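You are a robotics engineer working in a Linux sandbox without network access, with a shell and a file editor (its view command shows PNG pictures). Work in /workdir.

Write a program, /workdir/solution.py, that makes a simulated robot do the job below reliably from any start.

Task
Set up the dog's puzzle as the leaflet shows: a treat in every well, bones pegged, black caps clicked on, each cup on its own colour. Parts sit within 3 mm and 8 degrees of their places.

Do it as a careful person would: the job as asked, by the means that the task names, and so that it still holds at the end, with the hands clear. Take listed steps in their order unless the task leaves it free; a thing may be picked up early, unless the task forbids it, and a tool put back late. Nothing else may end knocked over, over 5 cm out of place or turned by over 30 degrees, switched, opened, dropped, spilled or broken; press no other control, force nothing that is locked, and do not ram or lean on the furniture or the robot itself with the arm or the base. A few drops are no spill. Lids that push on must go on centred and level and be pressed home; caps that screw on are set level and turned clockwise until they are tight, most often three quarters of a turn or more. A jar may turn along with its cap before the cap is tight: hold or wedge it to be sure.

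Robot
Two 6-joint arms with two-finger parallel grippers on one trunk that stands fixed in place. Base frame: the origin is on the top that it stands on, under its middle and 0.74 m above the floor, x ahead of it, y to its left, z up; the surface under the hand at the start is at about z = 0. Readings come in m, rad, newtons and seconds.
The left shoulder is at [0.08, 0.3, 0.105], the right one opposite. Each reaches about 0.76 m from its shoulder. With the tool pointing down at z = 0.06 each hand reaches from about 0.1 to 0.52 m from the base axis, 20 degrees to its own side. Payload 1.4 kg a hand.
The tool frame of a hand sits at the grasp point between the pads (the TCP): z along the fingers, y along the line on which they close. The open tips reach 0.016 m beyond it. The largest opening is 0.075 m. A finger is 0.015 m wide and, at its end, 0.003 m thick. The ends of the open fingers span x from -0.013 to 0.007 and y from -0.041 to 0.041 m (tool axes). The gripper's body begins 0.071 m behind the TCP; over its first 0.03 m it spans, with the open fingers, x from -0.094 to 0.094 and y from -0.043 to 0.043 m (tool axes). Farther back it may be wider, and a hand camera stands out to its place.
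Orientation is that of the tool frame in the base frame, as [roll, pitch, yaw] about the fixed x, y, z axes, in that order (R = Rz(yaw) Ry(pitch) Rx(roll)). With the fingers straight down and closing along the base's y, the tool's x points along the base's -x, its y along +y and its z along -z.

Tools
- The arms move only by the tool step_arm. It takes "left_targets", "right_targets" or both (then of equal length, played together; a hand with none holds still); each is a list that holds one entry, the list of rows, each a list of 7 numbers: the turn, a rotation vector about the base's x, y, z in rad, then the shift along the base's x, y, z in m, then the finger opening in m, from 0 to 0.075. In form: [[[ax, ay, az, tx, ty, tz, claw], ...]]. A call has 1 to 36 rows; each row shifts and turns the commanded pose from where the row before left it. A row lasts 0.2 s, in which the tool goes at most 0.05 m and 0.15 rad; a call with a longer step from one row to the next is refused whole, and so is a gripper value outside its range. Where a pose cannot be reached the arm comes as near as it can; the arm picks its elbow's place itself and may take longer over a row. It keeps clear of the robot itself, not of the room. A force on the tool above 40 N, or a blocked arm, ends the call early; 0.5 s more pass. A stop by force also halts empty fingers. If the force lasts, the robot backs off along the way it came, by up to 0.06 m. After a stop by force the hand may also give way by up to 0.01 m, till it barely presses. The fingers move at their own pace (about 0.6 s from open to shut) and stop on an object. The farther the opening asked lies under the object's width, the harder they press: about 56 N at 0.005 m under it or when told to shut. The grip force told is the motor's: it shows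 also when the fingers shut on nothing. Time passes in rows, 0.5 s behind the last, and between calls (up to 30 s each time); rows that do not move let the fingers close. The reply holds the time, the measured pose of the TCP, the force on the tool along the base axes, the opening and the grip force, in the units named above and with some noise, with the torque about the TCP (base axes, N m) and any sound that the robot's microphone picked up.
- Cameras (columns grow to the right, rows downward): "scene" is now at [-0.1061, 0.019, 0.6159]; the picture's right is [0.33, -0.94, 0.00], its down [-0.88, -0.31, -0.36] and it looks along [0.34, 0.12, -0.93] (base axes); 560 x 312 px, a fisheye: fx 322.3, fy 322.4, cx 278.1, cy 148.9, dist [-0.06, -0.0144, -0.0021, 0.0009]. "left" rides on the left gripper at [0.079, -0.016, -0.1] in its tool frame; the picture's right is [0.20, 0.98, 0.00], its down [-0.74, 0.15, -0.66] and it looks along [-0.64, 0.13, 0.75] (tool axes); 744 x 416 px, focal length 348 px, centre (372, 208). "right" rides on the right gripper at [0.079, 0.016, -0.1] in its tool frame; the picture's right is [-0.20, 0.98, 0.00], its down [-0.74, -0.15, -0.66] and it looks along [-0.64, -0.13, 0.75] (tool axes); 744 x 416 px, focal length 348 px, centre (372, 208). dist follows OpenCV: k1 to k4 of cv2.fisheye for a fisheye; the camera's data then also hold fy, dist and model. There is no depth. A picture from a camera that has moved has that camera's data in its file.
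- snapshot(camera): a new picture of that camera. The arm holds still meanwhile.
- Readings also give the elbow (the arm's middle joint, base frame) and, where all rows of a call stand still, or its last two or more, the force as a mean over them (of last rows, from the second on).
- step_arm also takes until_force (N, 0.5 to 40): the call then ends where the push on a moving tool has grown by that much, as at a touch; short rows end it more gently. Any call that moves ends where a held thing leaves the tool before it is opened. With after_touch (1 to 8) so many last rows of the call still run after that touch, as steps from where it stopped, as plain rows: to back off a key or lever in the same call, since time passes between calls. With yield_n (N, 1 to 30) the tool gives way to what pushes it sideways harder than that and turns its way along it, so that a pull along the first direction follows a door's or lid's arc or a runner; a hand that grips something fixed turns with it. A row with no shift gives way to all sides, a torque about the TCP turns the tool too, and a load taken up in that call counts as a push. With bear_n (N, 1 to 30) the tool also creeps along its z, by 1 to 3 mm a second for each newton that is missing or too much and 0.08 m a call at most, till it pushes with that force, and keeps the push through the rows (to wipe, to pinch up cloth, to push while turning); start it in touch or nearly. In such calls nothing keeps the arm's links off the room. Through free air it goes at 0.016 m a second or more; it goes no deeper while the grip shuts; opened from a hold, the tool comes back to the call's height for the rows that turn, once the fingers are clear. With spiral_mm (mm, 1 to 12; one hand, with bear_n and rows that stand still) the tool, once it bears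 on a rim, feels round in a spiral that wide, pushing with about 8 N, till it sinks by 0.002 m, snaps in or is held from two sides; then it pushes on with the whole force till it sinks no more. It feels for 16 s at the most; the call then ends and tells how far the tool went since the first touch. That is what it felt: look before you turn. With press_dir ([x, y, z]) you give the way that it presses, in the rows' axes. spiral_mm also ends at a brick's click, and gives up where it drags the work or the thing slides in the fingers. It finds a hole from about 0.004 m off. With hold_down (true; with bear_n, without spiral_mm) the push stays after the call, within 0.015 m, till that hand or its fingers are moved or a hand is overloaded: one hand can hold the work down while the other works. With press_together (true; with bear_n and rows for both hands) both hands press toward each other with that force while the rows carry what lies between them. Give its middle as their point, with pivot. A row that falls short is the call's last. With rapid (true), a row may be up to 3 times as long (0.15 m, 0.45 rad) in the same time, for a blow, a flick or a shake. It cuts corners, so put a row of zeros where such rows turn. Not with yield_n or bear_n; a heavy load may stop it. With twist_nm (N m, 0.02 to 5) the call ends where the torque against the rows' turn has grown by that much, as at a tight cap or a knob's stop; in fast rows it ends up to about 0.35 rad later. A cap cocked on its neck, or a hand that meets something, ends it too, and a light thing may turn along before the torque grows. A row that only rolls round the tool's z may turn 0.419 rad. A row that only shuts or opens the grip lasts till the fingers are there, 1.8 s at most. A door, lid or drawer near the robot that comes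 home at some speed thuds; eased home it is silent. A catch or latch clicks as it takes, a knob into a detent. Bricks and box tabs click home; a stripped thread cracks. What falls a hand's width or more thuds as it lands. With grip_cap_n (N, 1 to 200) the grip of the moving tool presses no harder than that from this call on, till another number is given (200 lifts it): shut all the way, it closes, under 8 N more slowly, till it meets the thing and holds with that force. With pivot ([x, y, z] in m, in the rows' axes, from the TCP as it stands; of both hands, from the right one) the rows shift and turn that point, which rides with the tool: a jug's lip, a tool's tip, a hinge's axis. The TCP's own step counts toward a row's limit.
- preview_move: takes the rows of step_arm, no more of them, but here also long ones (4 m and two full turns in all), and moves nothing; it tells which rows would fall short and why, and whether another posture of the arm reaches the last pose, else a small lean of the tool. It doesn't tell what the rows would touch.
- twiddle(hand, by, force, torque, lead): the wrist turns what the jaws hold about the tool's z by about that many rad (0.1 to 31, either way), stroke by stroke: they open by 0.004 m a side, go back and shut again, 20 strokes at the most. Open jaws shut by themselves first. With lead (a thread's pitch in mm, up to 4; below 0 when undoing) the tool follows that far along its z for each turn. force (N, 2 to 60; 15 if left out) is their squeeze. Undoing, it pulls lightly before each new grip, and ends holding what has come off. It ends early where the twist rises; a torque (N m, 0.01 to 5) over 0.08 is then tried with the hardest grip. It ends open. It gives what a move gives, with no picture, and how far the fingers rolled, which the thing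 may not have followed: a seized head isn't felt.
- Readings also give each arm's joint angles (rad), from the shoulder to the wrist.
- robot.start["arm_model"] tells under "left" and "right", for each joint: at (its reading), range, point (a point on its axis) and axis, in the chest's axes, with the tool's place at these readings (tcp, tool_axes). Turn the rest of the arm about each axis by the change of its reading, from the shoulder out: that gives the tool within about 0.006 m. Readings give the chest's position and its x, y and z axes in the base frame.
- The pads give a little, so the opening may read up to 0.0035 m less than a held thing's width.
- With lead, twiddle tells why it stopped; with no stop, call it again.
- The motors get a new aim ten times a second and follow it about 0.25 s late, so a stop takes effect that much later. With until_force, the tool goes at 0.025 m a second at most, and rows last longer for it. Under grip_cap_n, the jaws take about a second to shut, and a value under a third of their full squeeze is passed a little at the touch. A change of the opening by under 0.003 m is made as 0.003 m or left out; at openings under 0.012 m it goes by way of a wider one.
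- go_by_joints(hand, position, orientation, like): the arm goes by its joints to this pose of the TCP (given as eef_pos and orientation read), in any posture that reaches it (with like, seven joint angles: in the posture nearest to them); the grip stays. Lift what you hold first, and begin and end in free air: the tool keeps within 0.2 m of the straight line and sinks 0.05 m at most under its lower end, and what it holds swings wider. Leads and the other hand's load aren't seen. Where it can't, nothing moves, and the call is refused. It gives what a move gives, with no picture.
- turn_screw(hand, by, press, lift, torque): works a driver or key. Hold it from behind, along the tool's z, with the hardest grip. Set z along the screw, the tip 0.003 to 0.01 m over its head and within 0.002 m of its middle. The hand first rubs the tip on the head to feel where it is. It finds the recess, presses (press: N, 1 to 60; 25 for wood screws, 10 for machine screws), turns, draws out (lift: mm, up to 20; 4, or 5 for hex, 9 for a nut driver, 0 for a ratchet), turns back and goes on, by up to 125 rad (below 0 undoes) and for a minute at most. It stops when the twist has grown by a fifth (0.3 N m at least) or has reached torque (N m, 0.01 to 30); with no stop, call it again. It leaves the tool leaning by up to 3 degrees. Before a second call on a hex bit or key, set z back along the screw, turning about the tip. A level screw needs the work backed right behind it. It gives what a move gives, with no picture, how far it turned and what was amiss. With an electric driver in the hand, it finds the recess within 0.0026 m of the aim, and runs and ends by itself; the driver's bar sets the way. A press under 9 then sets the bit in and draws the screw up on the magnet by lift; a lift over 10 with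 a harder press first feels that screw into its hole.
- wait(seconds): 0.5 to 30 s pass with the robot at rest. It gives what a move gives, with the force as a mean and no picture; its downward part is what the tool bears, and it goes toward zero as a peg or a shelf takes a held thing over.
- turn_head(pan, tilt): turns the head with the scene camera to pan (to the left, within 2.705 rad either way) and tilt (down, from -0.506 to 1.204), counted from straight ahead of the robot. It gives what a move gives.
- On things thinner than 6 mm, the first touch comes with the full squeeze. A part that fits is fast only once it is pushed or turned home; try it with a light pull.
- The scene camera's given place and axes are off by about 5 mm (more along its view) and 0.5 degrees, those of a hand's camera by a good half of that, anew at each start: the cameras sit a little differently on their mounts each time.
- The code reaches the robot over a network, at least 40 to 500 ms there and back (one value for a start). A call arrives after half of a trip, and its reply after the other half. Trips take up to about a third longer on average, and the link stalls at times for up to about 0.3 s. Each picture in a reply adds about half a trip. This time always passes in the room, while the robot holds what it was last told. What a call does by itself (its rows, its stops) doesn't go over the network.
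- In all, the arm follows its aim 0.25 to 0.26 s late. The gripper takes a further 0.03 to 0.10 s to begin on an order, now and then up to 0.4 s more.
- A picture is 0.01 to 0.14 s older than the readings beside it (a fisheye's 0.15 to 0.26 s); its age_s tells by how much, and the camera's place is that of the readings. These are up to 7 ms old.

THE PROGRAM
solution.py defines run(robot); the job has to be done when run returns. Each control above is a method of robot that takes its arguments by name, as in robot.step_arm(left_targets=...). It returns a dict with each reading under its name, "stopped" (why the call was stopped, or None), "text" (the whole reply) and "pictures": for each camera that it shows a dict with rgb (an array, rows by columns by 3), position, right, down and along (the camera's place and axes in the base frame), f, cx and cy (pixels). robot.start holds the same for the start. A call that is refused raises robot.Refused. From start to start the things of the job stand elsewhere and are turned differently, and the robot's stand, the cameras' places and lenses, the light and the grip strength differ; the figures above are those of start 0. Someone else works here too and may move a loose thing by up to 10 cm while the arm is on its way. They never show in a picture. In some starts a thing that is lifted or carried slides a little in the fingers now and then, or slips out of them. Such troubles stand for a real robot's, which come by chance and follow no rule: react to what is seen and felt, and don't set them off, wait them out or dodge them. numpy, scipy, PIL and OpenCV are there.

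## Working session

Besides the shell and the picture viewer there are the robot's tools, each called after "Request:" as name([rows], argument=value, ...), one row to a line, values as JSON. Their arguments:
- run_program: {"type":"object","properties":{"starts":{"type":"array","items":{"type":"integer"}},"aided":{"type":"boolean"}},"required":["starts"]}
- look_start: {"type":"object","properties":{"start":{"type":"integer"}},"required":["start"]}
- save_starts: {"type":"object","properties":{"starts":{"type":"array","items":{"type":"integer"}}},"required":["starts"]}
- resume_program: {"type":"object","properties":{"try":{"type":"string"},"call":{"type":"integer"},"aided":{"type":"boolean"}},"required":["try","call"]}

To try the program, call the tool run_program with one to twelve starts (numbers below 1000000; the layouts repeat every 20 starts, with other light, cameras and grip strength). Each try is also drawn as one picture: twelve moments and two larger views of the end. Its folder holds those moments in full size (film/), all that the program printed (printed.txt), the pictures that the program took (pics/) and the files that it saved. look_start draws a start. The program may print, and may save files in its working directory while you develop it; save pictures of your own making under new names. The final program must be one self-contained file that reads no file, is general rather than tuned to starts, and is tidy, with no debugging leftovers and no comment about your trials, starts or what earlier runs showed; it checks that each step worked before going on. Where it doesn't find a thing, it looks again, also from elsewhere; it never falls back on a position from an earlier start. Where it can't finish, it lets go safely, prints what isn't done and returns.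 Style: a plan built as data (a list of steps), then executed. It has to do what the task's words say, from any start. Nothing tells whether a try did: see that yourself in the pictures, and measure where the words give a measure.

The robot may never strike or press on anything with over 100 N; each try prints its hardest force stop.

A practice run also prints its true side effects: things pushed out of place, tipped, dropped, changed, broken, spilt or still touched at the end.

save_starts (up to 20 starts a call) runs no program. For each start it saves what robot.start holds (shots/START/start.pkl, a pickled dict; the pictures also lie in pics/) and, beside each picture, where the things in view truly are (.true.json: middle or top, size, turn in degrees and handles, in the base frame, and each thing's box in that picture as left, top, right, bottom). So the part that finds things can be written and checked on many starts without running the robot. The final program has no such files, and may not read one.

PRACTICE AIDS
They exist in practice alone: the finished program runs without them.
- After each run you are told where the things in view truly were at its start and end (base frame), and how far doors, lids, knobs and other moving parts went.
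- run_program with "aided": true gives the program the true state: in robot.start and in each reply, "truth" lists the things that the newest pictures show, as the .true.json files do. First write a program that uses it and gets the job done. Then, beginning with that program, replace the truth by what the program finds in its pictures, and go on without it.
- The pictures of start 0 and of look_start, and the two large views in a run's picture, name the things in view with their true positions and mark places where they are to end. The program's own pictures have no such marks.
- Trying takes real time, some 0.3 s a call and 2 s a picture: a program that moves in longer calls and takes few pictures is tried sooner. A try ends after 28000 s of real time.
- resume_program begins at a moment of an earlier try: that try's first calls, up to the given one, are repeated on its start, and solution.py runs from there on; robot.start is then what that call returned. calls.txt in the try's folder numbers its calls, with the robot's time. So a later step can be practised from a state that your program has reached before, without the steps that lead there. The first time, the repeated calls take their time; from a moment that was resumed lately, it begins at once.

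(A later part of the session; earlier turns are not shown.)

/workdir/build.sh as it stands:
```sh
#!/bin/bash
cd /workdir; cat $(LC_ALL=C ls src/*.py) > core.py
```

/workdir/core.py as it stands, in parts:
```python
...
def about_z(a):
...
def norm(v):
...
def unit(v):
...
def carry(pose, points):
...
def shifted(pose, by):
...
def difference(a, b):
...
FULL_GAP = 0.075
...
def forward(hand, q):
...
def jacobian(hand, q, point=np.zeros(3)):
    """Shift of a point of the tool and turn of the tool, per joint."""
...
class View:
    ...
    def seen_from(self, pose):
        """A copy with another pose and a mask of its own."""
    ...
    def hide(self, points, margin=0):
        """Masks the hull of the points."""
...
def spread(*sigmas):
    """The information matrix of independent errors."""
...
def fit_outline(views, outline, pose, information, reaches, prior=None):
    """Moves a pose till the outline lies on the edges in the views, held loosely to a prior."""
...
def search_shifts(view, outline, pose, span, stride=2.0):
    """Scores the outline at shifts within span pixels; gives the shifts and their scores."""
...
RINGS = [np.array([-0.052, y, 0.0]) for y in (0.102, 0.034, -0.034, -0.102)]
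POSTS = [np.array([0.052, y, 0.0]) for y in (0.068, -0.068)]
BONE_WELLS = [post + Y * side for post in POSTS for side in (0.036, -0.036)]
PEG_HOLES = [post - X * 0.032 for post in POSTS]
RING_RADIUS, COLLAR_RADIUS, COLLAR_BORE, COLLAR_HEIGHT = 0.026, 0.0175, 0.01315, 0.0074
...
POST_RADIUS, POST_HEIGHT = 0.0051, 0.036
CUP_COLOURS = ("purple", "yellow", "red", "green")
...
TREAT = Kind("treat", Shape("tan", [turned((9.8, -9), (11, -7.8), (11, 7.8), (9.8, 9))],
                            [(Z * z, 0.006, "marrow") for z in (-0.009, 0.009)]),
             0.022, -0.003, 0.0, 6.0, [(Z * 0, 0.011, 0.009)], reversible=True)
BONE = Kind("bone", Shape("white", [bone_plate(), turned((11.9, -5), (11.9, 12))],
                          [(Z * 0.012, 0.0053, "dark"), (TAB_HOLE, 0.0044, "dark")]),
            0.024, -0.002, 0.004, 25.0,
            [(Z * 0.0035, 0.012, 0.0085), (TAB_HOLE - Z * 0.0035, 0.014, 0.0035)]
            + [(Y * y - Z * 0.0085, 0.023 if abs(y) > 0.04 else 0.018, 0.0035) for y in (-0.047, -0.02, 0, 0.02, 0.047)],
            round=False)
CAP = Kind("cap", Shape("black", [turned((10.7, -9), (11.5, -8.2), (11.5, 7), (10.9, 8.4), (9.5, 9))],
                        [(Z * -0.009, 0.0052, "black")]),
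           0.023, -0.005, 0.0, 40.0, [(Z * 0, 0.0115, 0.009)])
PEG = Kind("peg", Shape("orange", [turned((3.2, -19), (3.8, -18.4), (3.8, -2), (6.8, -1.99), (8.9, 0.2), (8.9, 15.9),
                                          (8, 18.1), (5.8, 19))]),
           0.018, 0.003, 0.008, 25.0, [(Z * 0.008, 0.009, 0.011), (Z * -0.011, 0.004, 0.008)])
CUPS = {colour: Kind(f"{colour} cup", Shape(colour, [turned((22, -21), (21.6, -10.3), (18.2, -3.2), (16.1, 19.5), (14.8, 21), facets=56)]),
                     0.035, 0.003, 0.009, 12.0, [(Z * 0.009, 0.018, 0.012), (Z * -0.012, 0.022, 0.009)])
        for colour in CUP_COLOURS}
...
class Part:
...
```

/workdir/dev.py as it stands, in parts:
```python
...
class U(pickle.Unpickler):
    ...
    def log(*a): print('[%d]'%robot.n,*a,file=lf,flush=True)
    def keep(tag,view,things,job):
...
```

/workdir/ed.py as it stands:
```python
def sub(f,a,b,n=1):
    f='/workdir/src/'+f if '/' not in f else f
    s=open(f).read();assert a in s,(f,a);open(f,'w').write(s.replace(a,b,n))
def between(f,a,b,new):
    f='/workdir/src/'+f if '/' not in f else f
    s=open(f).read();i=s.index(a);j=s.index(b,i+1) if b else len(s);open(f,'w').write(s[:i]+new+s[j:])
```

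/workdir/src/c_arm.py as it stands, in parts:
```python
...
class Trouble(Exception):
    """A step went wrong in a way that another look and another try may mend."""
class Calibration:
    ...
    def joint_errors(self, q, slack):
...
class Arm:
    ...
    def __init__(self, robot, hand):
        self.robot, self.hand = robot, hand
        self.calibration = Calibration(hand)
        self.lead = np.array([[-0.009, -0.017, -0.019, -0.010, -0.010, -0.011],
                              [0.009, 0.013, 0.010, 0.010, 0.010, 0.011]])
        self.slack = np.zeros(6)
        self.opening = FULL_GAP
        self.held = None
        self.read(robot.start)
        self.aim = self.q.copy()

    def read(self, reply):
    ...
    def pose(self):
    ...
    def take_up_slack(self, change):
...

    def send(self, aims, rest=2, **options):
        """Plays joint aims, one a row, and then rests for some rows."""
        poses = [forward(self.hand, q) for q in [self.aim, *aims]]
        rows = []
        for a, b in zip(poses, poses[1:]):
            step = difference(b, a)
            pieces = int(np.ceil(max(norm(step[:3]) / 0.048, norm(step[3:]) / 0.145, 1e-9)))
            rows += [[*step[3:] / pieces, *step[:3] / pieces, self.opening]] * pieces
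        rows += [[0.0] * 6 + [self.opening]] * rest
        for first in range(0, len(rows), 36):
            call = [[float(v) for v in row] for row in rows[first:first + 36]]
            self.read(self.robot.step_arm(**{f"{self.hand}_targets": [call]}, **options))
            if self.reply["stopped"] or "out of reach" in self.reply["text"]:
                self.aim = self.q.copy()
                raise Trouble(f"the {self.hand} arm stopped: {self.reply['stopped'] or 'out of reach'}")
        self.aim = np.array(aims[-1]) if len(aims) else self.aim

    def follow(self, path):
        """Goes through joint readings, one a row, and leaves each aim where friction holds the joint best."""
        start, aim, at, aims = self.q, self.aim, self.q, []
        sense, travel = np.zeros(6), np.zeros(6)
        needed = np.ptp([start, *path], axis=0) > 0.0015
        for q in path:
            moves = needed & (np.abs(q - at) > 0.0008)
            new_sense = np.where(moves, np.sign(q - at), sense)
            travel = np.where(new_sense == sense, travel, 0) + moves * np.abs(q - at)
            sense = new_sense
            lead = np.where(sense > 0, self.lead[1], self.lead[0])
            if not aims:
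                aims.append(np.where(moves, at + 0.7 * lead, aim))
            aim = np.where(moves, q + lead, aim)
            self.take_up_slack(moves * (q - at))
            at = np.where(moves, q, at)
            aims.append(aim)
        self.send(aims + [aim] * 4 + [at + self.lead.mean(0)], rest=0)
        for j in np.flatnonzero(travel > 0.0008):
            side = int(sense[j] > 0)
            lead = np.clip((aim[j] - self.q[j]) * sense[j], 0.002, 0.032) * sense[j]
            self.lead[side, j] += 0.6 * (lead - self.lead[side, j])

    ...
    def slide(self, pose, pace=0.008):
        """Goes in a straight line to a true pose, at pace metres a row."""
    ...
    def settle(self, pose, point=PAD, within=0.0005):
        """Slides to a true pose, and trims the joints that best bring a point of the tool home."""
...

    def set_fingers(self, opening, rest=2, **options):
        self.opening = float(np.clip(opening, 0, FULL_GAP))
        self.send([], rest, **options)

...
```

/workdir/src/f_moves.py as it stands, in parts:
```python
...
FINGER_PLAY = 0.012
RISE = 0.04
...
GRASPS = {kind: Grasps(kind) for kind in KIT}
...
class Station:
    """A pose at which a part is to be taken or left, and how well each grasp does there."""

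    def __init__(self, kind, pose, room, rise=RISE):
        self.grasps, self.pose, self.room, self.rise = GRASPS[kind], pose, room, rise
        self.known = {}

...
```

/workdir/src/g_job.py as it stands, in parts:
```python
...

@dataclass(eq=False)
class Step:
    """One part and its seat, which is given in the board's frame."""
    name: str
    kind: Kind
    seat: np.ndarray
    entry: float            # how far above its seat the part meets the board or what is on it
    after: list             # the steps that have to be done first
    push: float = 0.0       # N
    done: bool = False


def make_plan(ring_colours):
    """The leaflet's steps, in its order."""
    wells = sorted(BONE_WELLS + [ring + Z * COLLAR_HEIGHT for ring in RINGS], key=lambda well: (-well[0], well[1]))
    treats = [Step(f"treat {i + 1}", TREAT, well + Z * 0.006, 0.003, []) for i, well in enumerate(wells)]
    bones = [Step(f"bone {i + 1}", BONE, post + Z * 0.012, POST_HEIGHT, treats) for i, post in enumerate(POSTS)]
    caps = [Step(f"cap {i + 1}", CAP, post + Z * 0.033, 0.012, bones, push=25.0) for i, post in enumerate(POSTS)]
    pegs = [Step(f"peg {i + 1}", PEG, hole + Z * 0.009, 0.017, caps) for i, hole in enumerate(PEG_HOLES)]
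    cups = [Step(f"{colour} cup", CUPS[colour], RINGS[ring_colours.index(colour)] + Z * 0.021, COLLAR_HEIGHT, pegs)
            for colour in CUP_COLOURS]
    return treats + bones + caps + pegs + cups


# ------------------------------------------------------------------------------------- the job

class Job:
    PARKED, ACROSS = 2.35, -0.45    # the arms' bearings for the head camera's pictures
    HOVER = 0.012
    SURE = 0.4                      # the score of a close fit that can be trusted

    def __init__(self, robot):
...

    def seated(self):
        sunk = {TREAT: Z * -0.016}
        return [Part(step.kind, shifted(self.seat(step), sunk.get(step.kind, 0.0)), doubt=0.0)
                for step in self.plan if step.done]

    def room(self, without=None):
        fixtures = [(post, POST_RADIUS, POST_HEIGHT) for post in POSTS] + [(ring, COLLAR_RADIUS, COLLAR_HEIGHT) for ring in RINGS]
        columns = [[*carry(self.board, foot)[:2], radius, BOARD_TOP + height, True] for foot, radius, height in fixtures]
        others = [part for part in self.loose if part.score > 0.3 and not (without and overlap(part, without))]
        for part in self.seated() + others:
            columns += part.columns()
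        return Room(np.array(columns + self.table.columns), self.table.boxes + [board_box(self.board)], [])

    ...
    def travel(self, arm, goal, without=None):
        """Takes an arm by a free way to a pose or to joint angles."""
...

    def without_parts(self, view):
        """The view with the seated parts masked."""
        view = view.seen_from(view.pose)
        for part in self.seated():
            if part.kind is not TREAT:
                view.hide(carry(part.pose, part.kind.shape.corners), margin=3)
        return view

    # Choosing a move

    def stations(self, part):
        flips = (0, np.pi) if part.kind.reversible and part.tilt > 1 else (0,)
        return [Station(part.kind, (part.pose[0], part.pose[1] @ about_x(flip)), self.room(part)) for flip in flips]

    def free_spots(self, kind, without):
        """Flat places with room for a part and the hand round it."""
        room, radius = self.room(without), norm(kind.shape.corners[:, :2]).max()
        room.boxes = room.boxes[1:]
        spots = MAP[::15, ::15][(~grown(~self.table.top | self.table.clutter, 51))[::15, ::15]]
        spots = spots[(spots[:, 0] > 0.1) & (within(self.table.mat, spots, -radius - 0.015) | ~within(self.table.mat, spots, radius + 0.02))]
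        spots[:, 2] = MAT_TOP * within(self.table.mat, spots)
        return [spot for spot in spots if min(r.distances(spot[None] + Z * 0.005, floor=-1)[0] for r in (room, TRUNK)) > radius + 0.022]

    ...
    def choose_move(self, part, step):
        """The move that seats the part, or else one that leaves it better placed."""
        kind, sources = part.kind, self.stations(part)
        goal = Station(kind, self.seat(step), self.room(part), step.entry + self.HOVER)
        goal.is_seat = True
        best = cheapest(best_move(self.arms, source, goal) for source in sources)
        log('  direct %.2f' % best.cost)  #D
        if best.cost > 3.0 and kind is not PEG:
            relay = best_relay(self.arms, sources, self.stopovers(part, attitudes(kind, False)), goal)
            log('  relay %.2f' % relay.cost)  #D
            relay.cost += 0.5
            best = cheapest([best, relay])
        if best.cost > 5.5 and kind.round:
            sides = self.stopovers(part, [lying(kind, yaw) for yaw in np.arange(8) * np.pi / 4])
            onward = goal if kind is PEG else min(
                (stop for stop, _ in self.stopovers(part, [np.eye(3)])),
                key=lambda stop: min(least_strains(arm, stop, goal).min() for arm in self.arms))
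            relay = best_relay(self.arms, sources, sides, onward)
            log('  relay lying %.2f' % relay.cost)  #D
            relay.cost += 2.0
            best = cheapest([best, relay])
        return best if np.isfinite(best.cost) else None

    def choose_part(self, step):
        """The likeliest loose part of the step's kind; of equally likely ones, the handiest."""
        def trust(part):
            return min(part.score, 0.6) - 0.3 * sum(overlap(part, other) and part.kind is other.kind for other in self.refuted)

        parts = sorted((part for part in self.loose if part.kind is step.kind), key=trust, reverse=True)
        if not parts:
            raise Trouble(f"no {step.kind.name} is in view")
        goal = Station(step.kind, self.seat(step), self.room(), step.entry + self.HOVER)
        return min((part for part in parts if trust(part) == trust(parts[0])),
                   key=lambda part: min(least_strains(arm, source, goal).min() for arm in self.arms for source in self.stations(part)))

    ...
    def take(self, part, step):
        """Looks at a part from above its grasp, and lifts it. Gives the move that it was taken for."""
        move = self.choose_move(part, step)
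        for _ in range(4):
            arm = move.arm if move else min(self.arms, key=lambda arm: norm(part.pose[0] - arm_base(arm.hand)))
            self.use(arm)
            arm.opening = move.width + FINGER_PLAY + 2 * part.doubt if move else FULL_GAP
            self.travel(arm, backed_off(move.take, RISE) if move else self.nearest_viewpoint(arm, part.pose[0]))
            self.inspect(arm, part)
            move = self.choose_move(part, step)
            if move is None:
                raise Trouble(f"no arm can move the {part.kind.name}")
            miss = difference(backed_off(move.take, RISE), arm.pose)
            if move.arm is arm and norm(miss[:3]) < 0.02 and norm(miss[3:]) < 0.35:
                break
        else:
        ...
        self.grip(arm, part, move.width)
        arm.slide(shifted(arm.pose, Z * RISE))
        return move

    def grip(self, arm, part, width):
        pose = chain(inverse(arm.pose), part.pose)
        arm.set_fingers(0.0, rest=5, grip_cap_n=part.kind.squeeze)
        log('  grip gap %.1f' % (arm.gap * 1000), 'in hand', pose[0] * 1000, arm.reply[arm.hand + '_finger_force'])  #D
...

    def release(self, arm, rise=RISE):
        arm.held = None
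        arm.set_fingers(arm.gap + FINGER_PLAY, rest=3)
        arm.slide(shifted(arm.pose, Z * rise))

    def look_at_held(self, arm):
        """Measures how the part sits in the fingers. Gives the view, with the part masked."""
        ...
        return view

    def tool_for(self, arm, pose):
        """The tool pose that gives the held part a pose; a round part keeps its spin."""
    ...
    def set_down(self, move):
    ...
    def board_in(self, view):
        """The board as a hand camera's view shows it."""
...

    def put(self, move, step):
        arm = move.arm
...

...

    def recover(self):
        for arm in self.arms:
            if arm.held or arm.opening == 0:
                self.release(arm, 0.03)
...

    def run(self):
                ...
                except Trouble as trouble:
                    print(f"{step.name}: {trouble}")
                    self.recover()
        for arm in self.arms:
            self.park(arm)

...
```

View /workdir/v/b.png

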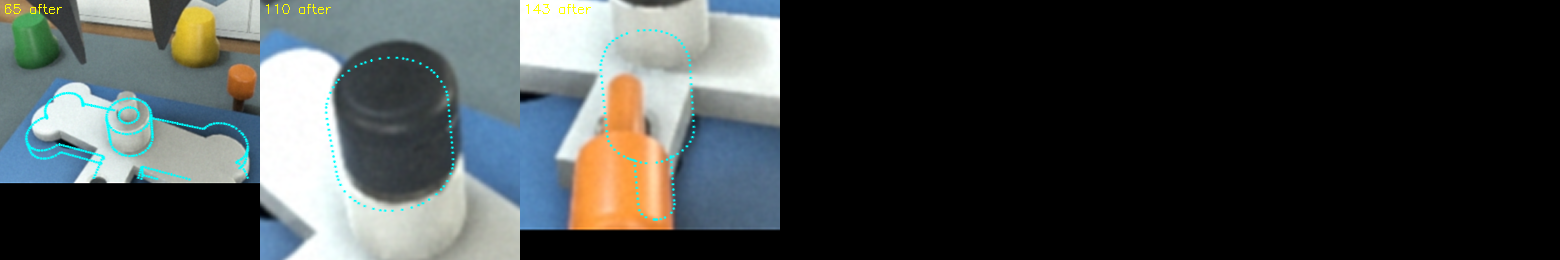

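```bash
cd /workdir && cat > /tmp/e1.py <<'E'
import sys;sys.path.insert(0,'/workdir')
from ed import *
sub('c_arm.py','''        self.held = None
        self.read(robot.start)''','''        self.held = None
        self.adrift = False     # whether a push or a stop has left the aim unknown
        self.read(robot.start)''')
between('c_arm.py','    def send(self','    def follow','''    def play(self, rows, **options):
        """Plays rows of a shift and a turn each."""
        for first in range(0, len(rows), 36):
            call = [[float(v) for v in (*row[3:], *row[:3], self.opening)] for row in rows[first:first + 36]]
            self.read(self.robot.step_arm(**{f"{self.hand}_targets": [call]}, **options))
            if self.reply["stopped"] or "out of reach" in self.reply["text"]:
                self.adrift = True
                raise Trouble(f"the {self.hand} arm stopped: {self.reply['stopped'] or 'out of reach'}")

    def send(self, aims):
        """Plays joint aims, one a row."""
        poses = [forward(self.hand, q) for q in [self.aim, *aims]]
        rows = []
        for a, b in zip(poses, poses[1:]):
            step = difference(b, a)
            pieces = int(np.ceil(max(norm(step[:3]) / 0.048, norm(step[3:]) / 0.145, 1e-9)))
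            rows += [step / pieces] * pieces
        self.play(rows)
        self.aim = np.array(aims[-1])

''')
sub('c_arm.py','[at + self.lead.mean(0)], rest=0)','[at + self.lead.mean(0)])')
between('c_arm.py','    def set_fingers','    def look','''    def as_read(self, shift):
        """A true shift of the tool, as the readings would tell it."""
        slopes = jacobian(self.hand, self.q + self.calibration.joint_errors(self.q, self.slack))
        return jacobian(self.hand, self.q) @ np.linalg.solve(slopes, np.append(shift, np.zeros(3)))

    def bear(self, force, rows, sideways=np.zeros(3), **options):
        """Lets the tool creep straight down till it pushes with the force."""
        start, self.adrift = self.q, True
        try:
            self.play([self.as_read(sideways) / rows] * rows, bear_n=force, press_dir=self.as_read(-Z)[:3].tolist(), **options)
        except Trouble as trouble:
            log('   bear:', trouble)  #D
            if "spiral_mm" not in options:
                raise
        self.take_up_slack(self.q - start)
        log('   bear', force, options, self.force, self.reply['text'].split('head pan, tilt')[1].split('\\n', 1)[1:], [k for k in self.reply if 'sound' in k or 'hear' in k])  #D

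    def rise(self, height):
        """Goes straight up. If the aim is unknown, it is then set afresh."""
        if not self.adrift:
            return self.slide(shifted(self.pose, Z * height))
        start, goal = self.q, self.pose[0][2] + height
        for _ in range(3):
            left = goal - self.pose[0][2]
            if left > 0.006:
                rows = int(left / 0.008) + 2
                self.play([self.as_read(Z * (left + 0.006)) / rows] * rows)
        self.take_up_slack(self.q - start)
        self.aim, start = self.q + self.lead.mean(0), self.q
        position, axes = forward(self.hand, self.aim)
        self.read(self.robot.go_by_joints(hand=self.hand, position=position.tolist(),
                                          orientation=Rotation.from_matrix(axes).as_euler("xyz").tolist(),
                                          like=list(self.reply[f"{self.hand}_joint angles"])))
        self.take_up_slack(self.q - start)
        self.adrift = False
        log('   resync', (self.q - start) * 1000, 'short %.1f' % ((goal - self.pose[0][2]) * 1000), self.lead.ravel() * 1000)  #D

    def set_fingers(self, opening, rows=3, **options):
        self.opening = float(np.clip(opening, 0, FULL_GAP))
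        self.play([np.zeros(6)] * rows, **options)

''')

between('g_job.py','@dataclass(eq=False)\nclass Step','# ------------------------------------------------------------------------------------- the job','''@dataclass(eq=False)
class Step:
    """One part and its seat, which is given in the board's frame."""
    name: str
    kind: Kind
    seat: np.ndarray
    entry: float            # how far above its seat the part meets the board or what is on it
    push: float = 0.0       # N to bring it home
    snug: bool = False      # whether it has to be lined up closely
    fall: float = 0.0       # how far it sinks by itself when it is let go
    sunk: float = 0.0       # how much of its height is then out of sight
    bone: "Step" = None     # the bone that it goes on or through
    done: bool = False


def make_plan(ring_colours):
    """The leaflet's steps, in its order."""
    wells = sorted([(well, 0.0) for well in BONE_WELLS] + [(ring, COLLAR_HEIGHT) for ring in RINGS], key=lambda w: (-w[0][0], w[0][1]))
    treats = [Step(f"treat {i}", TREAT, well - Z * 0.012, entry=0.021 + rim, fall=0.018 + rim, sunk=0.016)
              for i, (well, rim) in enumerate(wells, 1)]
    bones = [Step(f"bone {i}", BONE, post + Z * 0.012, entry=POST_HEIGHT, push=4.0, snug=True) for i, post in enumerate(POSTS, 1)]
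    caps = [Step(f"cap {i}", CAP, post + Z * 0.033, entry=0.012, push=25.0, snug=True, bone=bone)
            for i, (post, bone) in enumerate(zip(POSTS, bones), 1)]
    pegs = [Step(f"peg {i}", PEG, hole + Z * 0.009, entry=0.017, push=5.0, snug=True, sunk=0.018, bone=bone)
            for i, (hole, bone) in enumerate(zip(PEG_HOLES, bones), 1)]
    cups = [Step(f"{colour} cup", CUPS[colour], RINGS[ring_colours.index(colour)] + Z * 0.021, entry=COLLAR_HEIGHT, push=3.0)
            for colour in CUP_COLOURS]
    return treats + bones + caps + pegs + cups


''')
between('g_job.py','    def seated(self)','    def room','''    def seated(self):
        return [Part(step.kind, self.seat(step), doubt=0.0) for step in self.plan if step.done]

''')
sub('g_job.py','''        goal = Station(kind, self.seat(step), self.room(part), step.entry + self.HOVER)
        goal.is_seat = True
''','''        goal = self.goal(step, part)
''')
sub('g_job.py','goal = Station(step.kind, self.seat(step), self.room(), step.entry + self.HOVER)','goal = self.goal(step)')
sub('g_job.py','''    def free_spots(''','''    def goal(self, step, part=None):
        """The station where the step's part is let go."""
        return Station(step.kind, shifted(self.seat(step), Z * step.fall), self.room(part), step.entry - step.fall + self.HOVER, step)

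    def free_spots(''')
sub('f_moves.py','''    def __init__(self, kind, pose, room, rise=RISE):
        self.grasps, self.pose, self.room, self.rise = GRASPS[kind], pose, room, rise''','''    def __init__(self, kind, pose, room, rise=RISE, step=None):
        self.grasps, self.pose, self.room, self.rise, self.step = GRASPS[kind], pose, room, rise, step''')
sub('g_job.py','''        arm.slide(shifted(arm.pose, Z * RISE))
        return move''','''        arm.rise(RISE)
        return move''')
sub('g_job.py','rest=5, grip','rows=5, grip')
sub('g_job.py','''        arm.set_fingers(arm.gap + FINGER_PLAY, rest=3)
        arm.slide(shifted(arm.pose, Z * rise))''','''        arm.set_fingers(arm.gap + FINGER_PLAY)
        arm.rise(rise)''')
between('g_job.py','    def without_parts','    # Choosing a move','''    def without_parts(self, view, but=None):
        """The view with the seated parts masked; for a look at one of them, only those that stand higher."""
        view = view.seen_from(view.pose)
        for step in self.plan:
            if step.done and step is not but and step.kind not in (TREAT, BONE if but else None):
                view.hide(carry(self.seat(step), step.kind.shape.corners), margin=3)
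        return view

''')
between('g_job.py','    def put(self','    def recover','''    def seated_in(self, view, step, board):
        """The fit of a part that should be on its seat."""
        shape, seat, view = step.kind.shape, self.seat(step, board), self.without_parts(view, step)

        def outline(eye):
            samples = shape(eye)
            return samples[samples[:, 2] > shape.low[2] + step.sunk - 1e-4]

        starts = [(seat[0], about_z(yaw) @ seat[1]) for yaw in ([0.0] if step.kind.round else np.arange(-0.36, 0.37, 0.03))]
        start = max(starts, key=lambda pose: search_shifts(view, outline, pose, 2)[1].max())
        fit = fit_outline([view], outline, start, spread(0.0015, 0.0015, 0.001, 0.01, 0.01, 0.1), (8, 5, 3, 2, 2))
        d = difference(fit.pose, seat); log('  seated', step.name, '%.2f %d' % (fit.score, fit.count), d[:3] * 1000, np.degrees(d[3:]))  #D
        keep('after', view, [Part(step.kind, fit.pose)], self)  #D
        return fit

    def line_up(self, arm, step):
        """Brings the held part just over its seat. Gives the tool's pose there, and the seat's offset from a turned bone."""
        for look in range(3 if step.snug else 1):
            view = self.look_at_held(arm)
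            board = self.board_in(view)
            seat = wanted = self.seat(step, board)
            if step.bone:
                bone = self.seated_in(view, step.bone, board)
                if bone.score < 0.25:
                    raise Trouble(f"{step.bone.name} is not in its place")
                seat = carry(bone.pose, step.seat - step.bone.seat), board[1]
                wanted = bone.pose[0] + board[1] @ (step.seat - step.bone.seat), board[1]
            tool, tip = self.tool_for(arm, seat), carry(arm.held.pose, -Z * step.kind.half)
            miss = norm((carry(tool, tip) - carry(arm.pose, tip))[:2])
            log('  miss %.1f' % (miss * 1000))  #D
            if look and miss < 0.0007:
                break
            arm.settle(shifted(tool, Z * (step.entry + 0.003)), tip)
        return tool, (wanted[0] - seat[0]) * [1, 1, 0]

    def insert(self, arm, step, tool, offset):
        """Takes the held part down to its seat. Tells whether it got there."""
        def short():
            log('   short', difference(arm.pose, tool)[:3] * 1000)  #D
            return (arm.pose[0] - tool[0])[2] - step.fall

        def rows():
            return min(int(max(short(), 0) / 0.002) + 4, 36)

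        if not step.push:
            arm.slide(shifted(tool, Z * step.fall), pace=0.003)
            return short() < 0.003
        arm.bear(min(step.push, 4.0), rows())
        if short() > step.entry - 0.003:
            arm.bear(8.0, rows(), spiral_mm=4)
            if short() > step.entry - 0.003:
                return False
        if short() > 0.004 and norm(offset) > 0.001:
            arm.bear(3.0, 12, offset + 0.003 * unit(offset))
        if short() > 0.002 or step.push > 4:
            arm.bear(max(step.push, 6.0), rows() + 4)
        return short() < 0.0025

    def put(self, move, step):
        arm = move.arm
        self.travel(arm, shifted(move.leave, Z * move.goal.rise))
        for _ in range(4):
            tool, offset = self.line_up(arm, step)
            if self.insert(arm, step, tool, offset):
                break
            arm.rise(tool[0][2] + step.entry + self.HOVER - arm.pose[0][2])
        else:
            raise Trouble(f"the {step.kind.name} doesn't go in")
        self.release(arm, 0.02)
        view = arm.look()
        arm.rise(0.02)
        self.seated_in(view, step, self.board_in(view))

    def carry_out(self, step):
        part = self.choose_part(step)
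        for _ in range(4):
            move = self.take(part, step)
            if move.goal.step:
                self.put(move, step)
                step.done = True
                return
            part = self.set_down(move)
        raise Trouble(f"the {step.kind.name} doesn't come to lie handily")

''')
sub('g_job.py','''            if arm.held or arm.opening == 0:''','''            if arm.held or arm.opening == 0 or arm.adrift:''')
sub('g_job.py','''                    print(f"{step.name}: {trouble}")
''','''                    print(f"{step.name}: {trouble}")
                    self.troubles = getattr(self, 'troubles', 0) + 1  #D
                    if self.troubles > 2: return  #D
''')
E
python3 /tmp/e1.py && ./build.sh && cat > solution.py <<'E'
import sys;sys.path.insert(0,'/workdir')
import dev
def only(plan):
    del plan[:7]
    return plan
def run(robot): dev.run(robot,only=only)
E
python3 -c "import core"
```

```text
(no output)
```

Request:
run_program(starts=[0], aided=true)

```text
start 0: the program ran to its end; ended at 442 s after 156 calls; force stops 1, the hardest at 40 N; side effects: puzzle bone1 is still touched; picture: runs/015_start0/film.png
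truly, at the start (base frame, m): marrow treat middle [0.111, 0.127, 0.009], turned 135.0 degrees; marrow treat middle [0.168, 0.105, 0.013], turned -76.0 degrees; marrow treat middle [0.228, 0.188, 0.018], turned -128.0 degrees; marrow treat middle [0.28, 0.215, 0.018], turned 166.0 degrees; marrow treat middle [0.515, 0.297, 0.011], turned 96.0 degrees; marrow treat middle [0.289, 0.358, 0.018], turned -173.0 degrees; marrow treat middle [0.422, 0.375, 0.011], turned 178.0 degrees; marrow treat middle [0.29, 0.266, 0.018], turned -47.0 degrees; green puzzle cup middle [0.45, 0.17, 0.03], turned -90.0 degrees; red puzzle cup middle [0.381, 0.22, 0.03], turned 21.0 degrees; yellow puzzle cup middle [0.488, 0.018, 0.03], turned 1.0 degrees; purple puzzle cup middle [0.365, 0.371, 0.027], turned 114.0 degrees; bone paddle middle [0.455, -0.28, 0.021], turned -90.0 degrees; lock peg middle [0.426, -0.021, 0.028], turned 149.0 degrees; bone paddle middle [0.37, -0.28, 0.021], turned -90.0 degrees; lock peg middle [0.286, -0.375, 0.028], turned -60.0 degrees
truly, at the end (base frame, m): marrow treat middle [0.111, 0.127, 0.009], turned 135.0 degrees; marrow treat middle [0.228, 0.188, 0.018], turned -128.0 degrees; marrow treat middle [0.28, 0.215, 0.018], turned 166.0 degrees; marrow treat middle [0.515, 0.297, 0.011], turned 96.0 degrees; marrow treat middle [0.289, 0.358, 0.018], turned -173.0 degrees; marrow treat middle [0.422, 0.375, 0.011], turned 178.0 degrees; marrow treat middle [0.29, 0.266, 0.018], turned -47.0 degrees; green puzzle cup middle [0.45, 0.17, 0.03], turned -90.0 degrees; red puzzle cup middle [0.381, 0.22, 0.03], turned 21.0 degrees; yellow puzzle cup middle [0.488, 0.018, 0.03], turned 1.0 degrees; purple puzzle cup middle [0.365, 0.371, 0.027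], turned 114.0 degrees; bone paddle middle [0.348, -0.098, 0.051], turned -90.0 degrees; lock peg middle [0.426, -0.021, 0.028], turned 149.0 degrees; bone paddle middle [0.348, 0.038, 0.051], turned -90.0 degrees; black post cap middle [0.204, -0.229, 0.018], turned 89.0 degrees; black post cap middle [0.358, 0.038, 0.073], turned -49.0 degrees
bone 2: the board is not where it was seen
cap 1: the cap is not where it was seen
cap 1: the right arm stopped: stopped in row 1 (right hand): the force on the tool passed its limit at 40 N (the readings are from after the stop); the commanded pose is now the measured one
calls 156 cpu 24
```

```bash
cd /workdir; grep -v "settle\|options\|calib\|direct" runs/015_start0/log.txt | cut -c1-230
```

```text
[9] board [302.7 -22.5  39. ] 0.12711995478830707 0.8409161825058564
[9] == treat 8 cpu 2
[26]     truth-found [ 3.9 -4.9 -1.3] tilt 31
[26]   seen treat 0.64 [164.1 109.9  14.3] tilt 30 moved [ 1.5 -4.1  5.3]
[26]   take left grasp 14 cost -0.13 q [ 1.1 -0.3  2.3  1.   1.8  1.1]
[30]   grip gap 20.5 in hand [-2.6 -0.4 13.7] 4.1
[33]     truth-found [ 4.4 -6.3  0.7] tilt 2
[33]   held 0.81 [-0.  -0.  -0.3] [ 1.3 -0.8  0. ]
[33]   board 0.69 294 [-2.1 -1.5  0.6] [-0.2  0.3 -0.4]
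[33]   miss 4.9
[40]    short [ 0.7 -1.5 25.9]
[44]   board 0.71 318 [-1.9 -0.2 -0.6] [ 0.1  0.2 -0.4]
[44]   seated treat 8 0.60 53 [-0.1 -1.5 -0.2] [ 0.1  0.  -0. ]
[44]     truth-found [ 4.9 -7.   0.5] tilt 0
[44] == bone 1 cpu 7
[63]     truth-found [ 5.  -7.7 -0.4] tilt 0 yaw -0.6
[63]   seen bone 0.66 [ 375.  -272.2   21.5] tilt 0 moved [-3.7  0.8  0. ]
[63]   take right grasp 98 cost -0.23 q [ 0.   0.1  1.9  0.9  1.4 -0.5]
[66]   grip gap 23.0 in hand [ 0.3 -0.5 16.1] 21.7
[69]     truth-found [ 3.8 -6.4 -1.4] tilt 1 yaw -0.2
[69]   held 0.54 [ 1.   0.5 -0.6] [0.2 0.7 0.8]
[69]   board 0.86 71 [ 1.1 -0.3  0.1] [0.2 0.  0. ]
[69]   miss 0.5
[76]     truth-found [ 2.4 -6.  -1.3] tilt 1 yaw 0.4
[76]   held 0.53 [-0.1 -0.2  0.3] [-0.2 -0.8  0. ]
[76]   board 0.86 66 [ 1.5 -0.2 -0.5] [ 0.3  0.1 -0.2]
[76]   miss 0.6
[76]    short [-0.7 -0.2 37.5]
[77]    bear 4.0 {} [0.  1.4 4.6] [] []
[77]    short [-1.4 -0.4  0.5]
[77]    short [-1.4 -0.4  0.5]
[77]    short [-1.4 -0.4  0.5]
[77]    short [-1.4 -0.4  0.5]
[80]    resync [-1.  -1.5  3.   1.5 -0.4 -1.5] short 5.4 [-14.6 -32.  -12.2 -16.3 -16.4 -13.2  11.3  14.6   9.5  11.7  18.2  10.7]
[82]   board 0.39 191 [ 1.1 -0.3 -0.7] [ 0.2  0.1 -0.2]
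[82]   seated bone 1 0.61 538 [-0.4 -0.1  1.3] [ 0.1 -0.4  0.4]
[82]     truth-found [ 2.5 -6.9 -0.7] tilt 0 yaw -0.4
[82] == bone 2 cpu 13
[84]     truth-found [ 5.  -6.4  0.3] tilt 0 yaw -0.3
[84]   seen bone 0.58 [ 460.  -273.6   20.7] tilt 0 moved [-10.2  -0.8  -0.3]
[84]   take right grasp 73 cost -0.29 q [ 0.   0.4  1.6  0.9  1.5 -0.3]
[88]   grip gap 23.0 in hand [-1.4  0.  15.9] 21.5
[91]     truth-found [ 3.9 -6.2 -0.3] tilt 0 yaw 0.1
[91]   held 0.54 [-0.   0.5 -0.5] [ 0.4 -0.4  0.2]
[91]   board 0.84 55 [ 0.3 -1.8 -0.9] [-0.   0.1 -0.1]
[91]   miss 2.5
[94]     truth-found [ 4.9 -7.2  0.4] tilt 1 yaw -0.1
[94]   held 0.56 [ 0.1 -0.1 -0.1] [-0.3  0.1 -0.1]
[94]   board 0.88 51 [-1.5 -0.3 -1.2] [-0.2  0.2  0.1]
[94]   miss 2.7
[100]     truth-found [ 3.4 -6.9  0.2] tilt 0 yaw 0.2
[100]   held 0.54 [-0.   0.1 -0. ] [ 0.1 -0.  -0. ]
[100]   board 0.88 46 [ 0.3 -1.2 -1. ] [ 0.1  0.  -0.1]
[100]   miss 1.6
[101]    short [-0.4  0.8 39.1]
[102]    bear 4.0 {} [0.2 0.9 6.2] [] []
[102]    short [-0.9  0.3  1.3]
[102]    short [-0.9  0.3  1.3]
[102]    short [-0.9  0.3  1.3]
[102]    short [-0.9  0.3  1.3]
[106]    resync [-0.7 -1.2  1.3  2.5 -1.9 -0.6] short -3.2 [-13.4 -31.9 -17.3 -15.  -19.   -9.8  12.9  19.3  12.4  11.2  18.2  13.8]
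[108]   board 0.29 162 [ 0.5 -0.8 -0.8] [ 0.1  0.1 -0.1]
[108] !! bone 2: the board is not where it was seen
[111] == bone 2 cpu 17
[111]   relay inf
[113]     truth-found [ 3.5 -4.9 -1.6] tilt 0 yaw 0.3
[113]   seen bone 0.65 [354.5 -93.   52.7] tilt 0 moved [ 6.7 -4.6  1.7]
[115]     truth-found [ 5.  -7.4 -1.3] tilt 0 yaw -0.3
[115]   seen bone 0.66 [353.  -90.3  52.3] tilt 0 moved [-1.5  2.6 -0.3]
[115]   take right grasp 74 cost -0.77 q [0.6 0.3 1.5 1.2 1.6 0. ]
[121]   grip gap 23.0 in hand [-0.9 -0.6 16. ] 21.0
[124]     truth-found [ 3.5 -6.6 -1.4] tilt 1 yaw -0.8
[124]   held 0.52 [-0.4  0.3  0.3] [-0.4  0.1 -0.9]
[124]   board 0.85 60 [-0.2 -0.5 -0.2] [ 0.  -0.1  0.2]
[124]   miss 1.5
[127]     truth-found [ 3.9 -6.8 -0.8] tilt 0 yaw -0.7
[127]   held 0.54 [ 0. -0. -0.] [-0.1  0.  -0. ]
[127]   board 0.83 56 [-0.2  0.1 -0.8] [ 0.   0.1 -0.1]
[127]   miss 0.6
[127]    short [ 0.6  0.3 39.7]
[128]    bear 4.0 {} [-0.6  0.2  6.5] [] []
[128]    short [-0.8 -0.8  0.6]
[128]    short [-0.8 -0.8  0.6]
[128]    short [-0.8 -0.8  0.6]
[128]    short [-0.8 -0.8  0.6]
[132]    resync [-0.7  0.5 -1.7  7.3  0.1  1.3] short -6.1 [-10.9 -28.9 -23.6 -12.5 -13.3  -9.9  10.5  20.   13.9  16.2  17.8  14.5]
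[134]   board 0.33 168 [ 0.  -0.6 -0.7] [ 0.1  0.1 -0.1]
[134]   seated bone 2 0.61 542 [-0.3 -0.1  1.7] [-0.  -0.1  0.3]
[134]     truth-found [ 3.6 -6.7 -0.8] tilt 0 yaw -0.4
[134] == cap 1 cpu 20
[137]     truth-found [-189.7 -590.    -2.5] tilt 0
[137]   seen cap 0.24 [393.7 361.   20.5] tilt 89 moved [ 0.1 -2.2  2.5]
[137] !! cap 1: the cap is not where it was seen
[140] == cap 1 cpu 23
[142]     truth-found [-60.7  81.6  -0. ] tilt 0
[142]   seen cap 0.63 [ 264.7 -310.6   18. ] tilt 0 moved [ 3.6 -9.6  0. ]
[142]   take right grasp 16 cost -0.18 q [-0.1 -0.4  2.3  0.9  1.4 -0.6]
[145]   grip gap 22.5 in hand [-1.5 -0.4 13.4] 33.6
[148]     truth-found [-151.5 -276.6  -82.7] tilt 0
[148]   held 0.85 [-1.   0.2  0.6] [-0.3  1.2  0.3]
[148]   board 0.81 48 [0.8 0.1 0.2] [ 0.1 -0.1 -0.2]
[148]   seated bone 1 0.63 454 [-0.2 -0.5  1.6] [ 0.2 -0.2  0.6]
[148]     truth-found [ 2.7 -6.9 -2. ] tilt 0 yaw -0.5
[148]   miss 2.7
[153]     truth-found [-150.7 -273.9  -70.9] tilt 0
[153]   held 0.89 [-0.1  0.   0.1] [ 0.3 -0.5 -0.3]
[153]   board 0.78 43 [-0.7 -0.2 -0.2] [ 0.   0.  -0.3]
[153]   seated bone 1 0.64 493 [ 0.2 -0.2  1.1] [ 0.1 -0.2  0.5]
[153]     truth-found [ 3.7 -6.9 -0.9] tilt 0 yaw -0.3
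[153]   miss 0.6
[153]    short [ 0.3 -0.  15.9]
[154]    bear 4.0 {} [2.  3.1 5.8] [] []
[154]    short [ 0.  -0.2  0.5]
[154]    short [ 0.  -0.2  0.5]
[154]    short [ 0.  -0.2  0.5]
[154]    short [ 0.  -0.2  0.5]
[155]    bear 25.0 {} [-3.5 -4.  18.4] ['heard: snap'] ['heard']
[155]    short [-0.  -0.4 -2.9]
[156] !! cap 1: the right arm stopped: stopped in row 1 (right hand): the force on the tool passed its limit at 40 N (the readings are from after the stop); the commanded pose is now the measured one
[156] end cpu 24
```

```bash
cd /workdir && for r in 006_start13 006_start14 006_start15 006_start6 013_start0 014_start0 015_start0; do echo $r; ls -l --time-style=full-iso runs/$r | awk '{print $7,$9}' | cut -c1-8,19- | tr '\n' ';' | cut -c1-700; echo; done; ls -l --time-style=full-iso runs/015_start0/pics | awk '{print $7,$9}' | grep png| cut -c1-8,19- | tr '\n' ' '; head -30 runs/015_start0/calls.txt | cut -c1-150
```

```text
006_start13
 ;00:00:00 calls.txt;11:03:04 film;00:00:00 film.png;11:02:50 log.pkl;11:02:50 pics;11:02:03 printed.txt;11:02:03 solution.py;

006_start14
 ;00:00:00 calls.txt;11:02:28 film;00:00:00 film.png;11:02:18 log.pkl;11:02:18 pics;11:01:57 printed.txt;11:01:56 solution.py;

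006_start15
 ;00:00:00 calls.txt;11:02:34 film;00:00:00 film.png;11:02:23 log.pkl;11:02:23 pics;11:01:56 printed.txt;11:01:56 solution.py;

006_start6
 ;00:00:00 calls.txt;11:02:30 film;00:00:00 film.png;11:02:21 log.pkl;11:02:21 pics;11:01:56 printed.txt;11:01:55 solution.py;

013_start0
 ;00:00:00 calls.txt;13:07:51 film;00:00:00 film.png;13:06:10 keep.pkl;13:06:07 log.pkl;13:06:10 log.txt;13:06:07 pics;13:06:10 printed.txt;12:13:25 solution.py;12:25:03 state_110.pkl;12:25:31 state_115.pkl;12:26:05 state_120.pkl;12:26:42 state_125.pkl;12:28:35 state_143.pkl;12:28:59 state_149.pkl;12:29:34 state_156.pkl;12:30:04 state_162.pkl;12:30:40 state_167.pkl;12:31:16 state_172.pkl;12:31:52 state_177.pkl;12:37:24 state_240.pkl;12:16:33 state_29.pkl;12:44:29 state_318.pkl;12:52:16 state_393.pkl;12:52:49 state_398.pkl;12:57:30 state_465.pkl;12:58:33 state_479.pkl;12:18:21 state_49.pkl;13:04:16 state_544.pkl;13:05:19 state_552.pkl;12:20:05 state_65.pkl;12:20:35 state_70.pkl;12:21:16 state

014_start0
 ;00:00:00 calls.txt;13:21:26 film;00:00:00 film.png;13:21:00 keep.pkl;13:21:00 log.pkl;13:21:00 log.txt;13:21:00 pics;13:21:00 printed.txt;13:14:51 solution.py;

015_start0
 ;00:00:00 calls.txt;13:42:33 film;00:00:00 film.png;13:40:51 keep.pkl;13:41:17 log.pkl;13:41:17 log.txt;13:40:50 pics;13:41:17 printed.txt;13:27:33 solution.py;13:36:57 state_111.pkl;13:38:48 state_134.pkl;13:39:36 state_140.pkl;13:30:57 state_44.pkl;13:33:56 state_82.pkl;13:28:17 state_9.pkl;

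00:00:00 000_left.png 00:00:00 000_right.png 00:00:00 000_scene.png 00:00:00 007_scene.png 00:00:00 013_scene.png 00:00:00 018_left.png 00:00:00 021_left.png 00:00:00 024_left.png 00:00:00 027_left.png 00:00:00 030_left.png 00:00:00 032_left.png 00:00:00 035_left.png 00:00:00 038_left.png 00:00:00 048_left.png 00:00:00 061_left.png 00:00:00 069_right.png 00:00:00 071_right.png 00:00:00 074_right.png 00:00:00 077_right.png 00:00:00 079_right.png 00:00:00 082_right.png 00:00:00 084_right.png 00:00:00 087_right.png 00:00:00 094_right.png 00:00:00 102_right.png 00:00:00 108_right.png 00:00:00 112_right.png 00:00:00 120_right.png 00:00:00 123_right.png 00:00:00 130_right.png 00:00:00 138_right.png 00:00:00 143_scene.png 00:00:00 145_right.png 00:00:00 147_right.png 00:00:00 158_right.png 00:00:00 161_right.png 00:00:00 167_right.png 00:00:00 172_left.png 00:00:00 176_scene.png 00:00:00 178_right.png 00:00:00 185_right.png 00:00:00 190_right.png 1 1.5 s turn_head
2 5.7 s step_arm
3 10.1 s step_arm
4 11.5 s wait
5 11.8 s snapshot
6 19.8 s step_arm
7 27.6 s step_arm
8 29.0 s wait
9 29.3 s snapshot
10 40.7 s step_arm
11 47.6 s step_arm
12 47.9 s snapshot
13 53.4 s step_arm
14 53.7 s snapshot
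15 58.5 s step_arm
16 58.8 s snapshot
17 65.4 s step_arm
18 65.7 s snapshot
19 72.1 s step_arm
20 72.4 s snapshot
21 76.6 s step_arm
22 76.9 s snapshot
23 81.7 s step_arm
24 82.0 s snapshot
25 88.3 s step_arm
26 88.6 s snapshot
27 91.6 s step_arm
28 94.5 s step_arm
29 96.7 s step_arm
30 99.5 s step_arm
```

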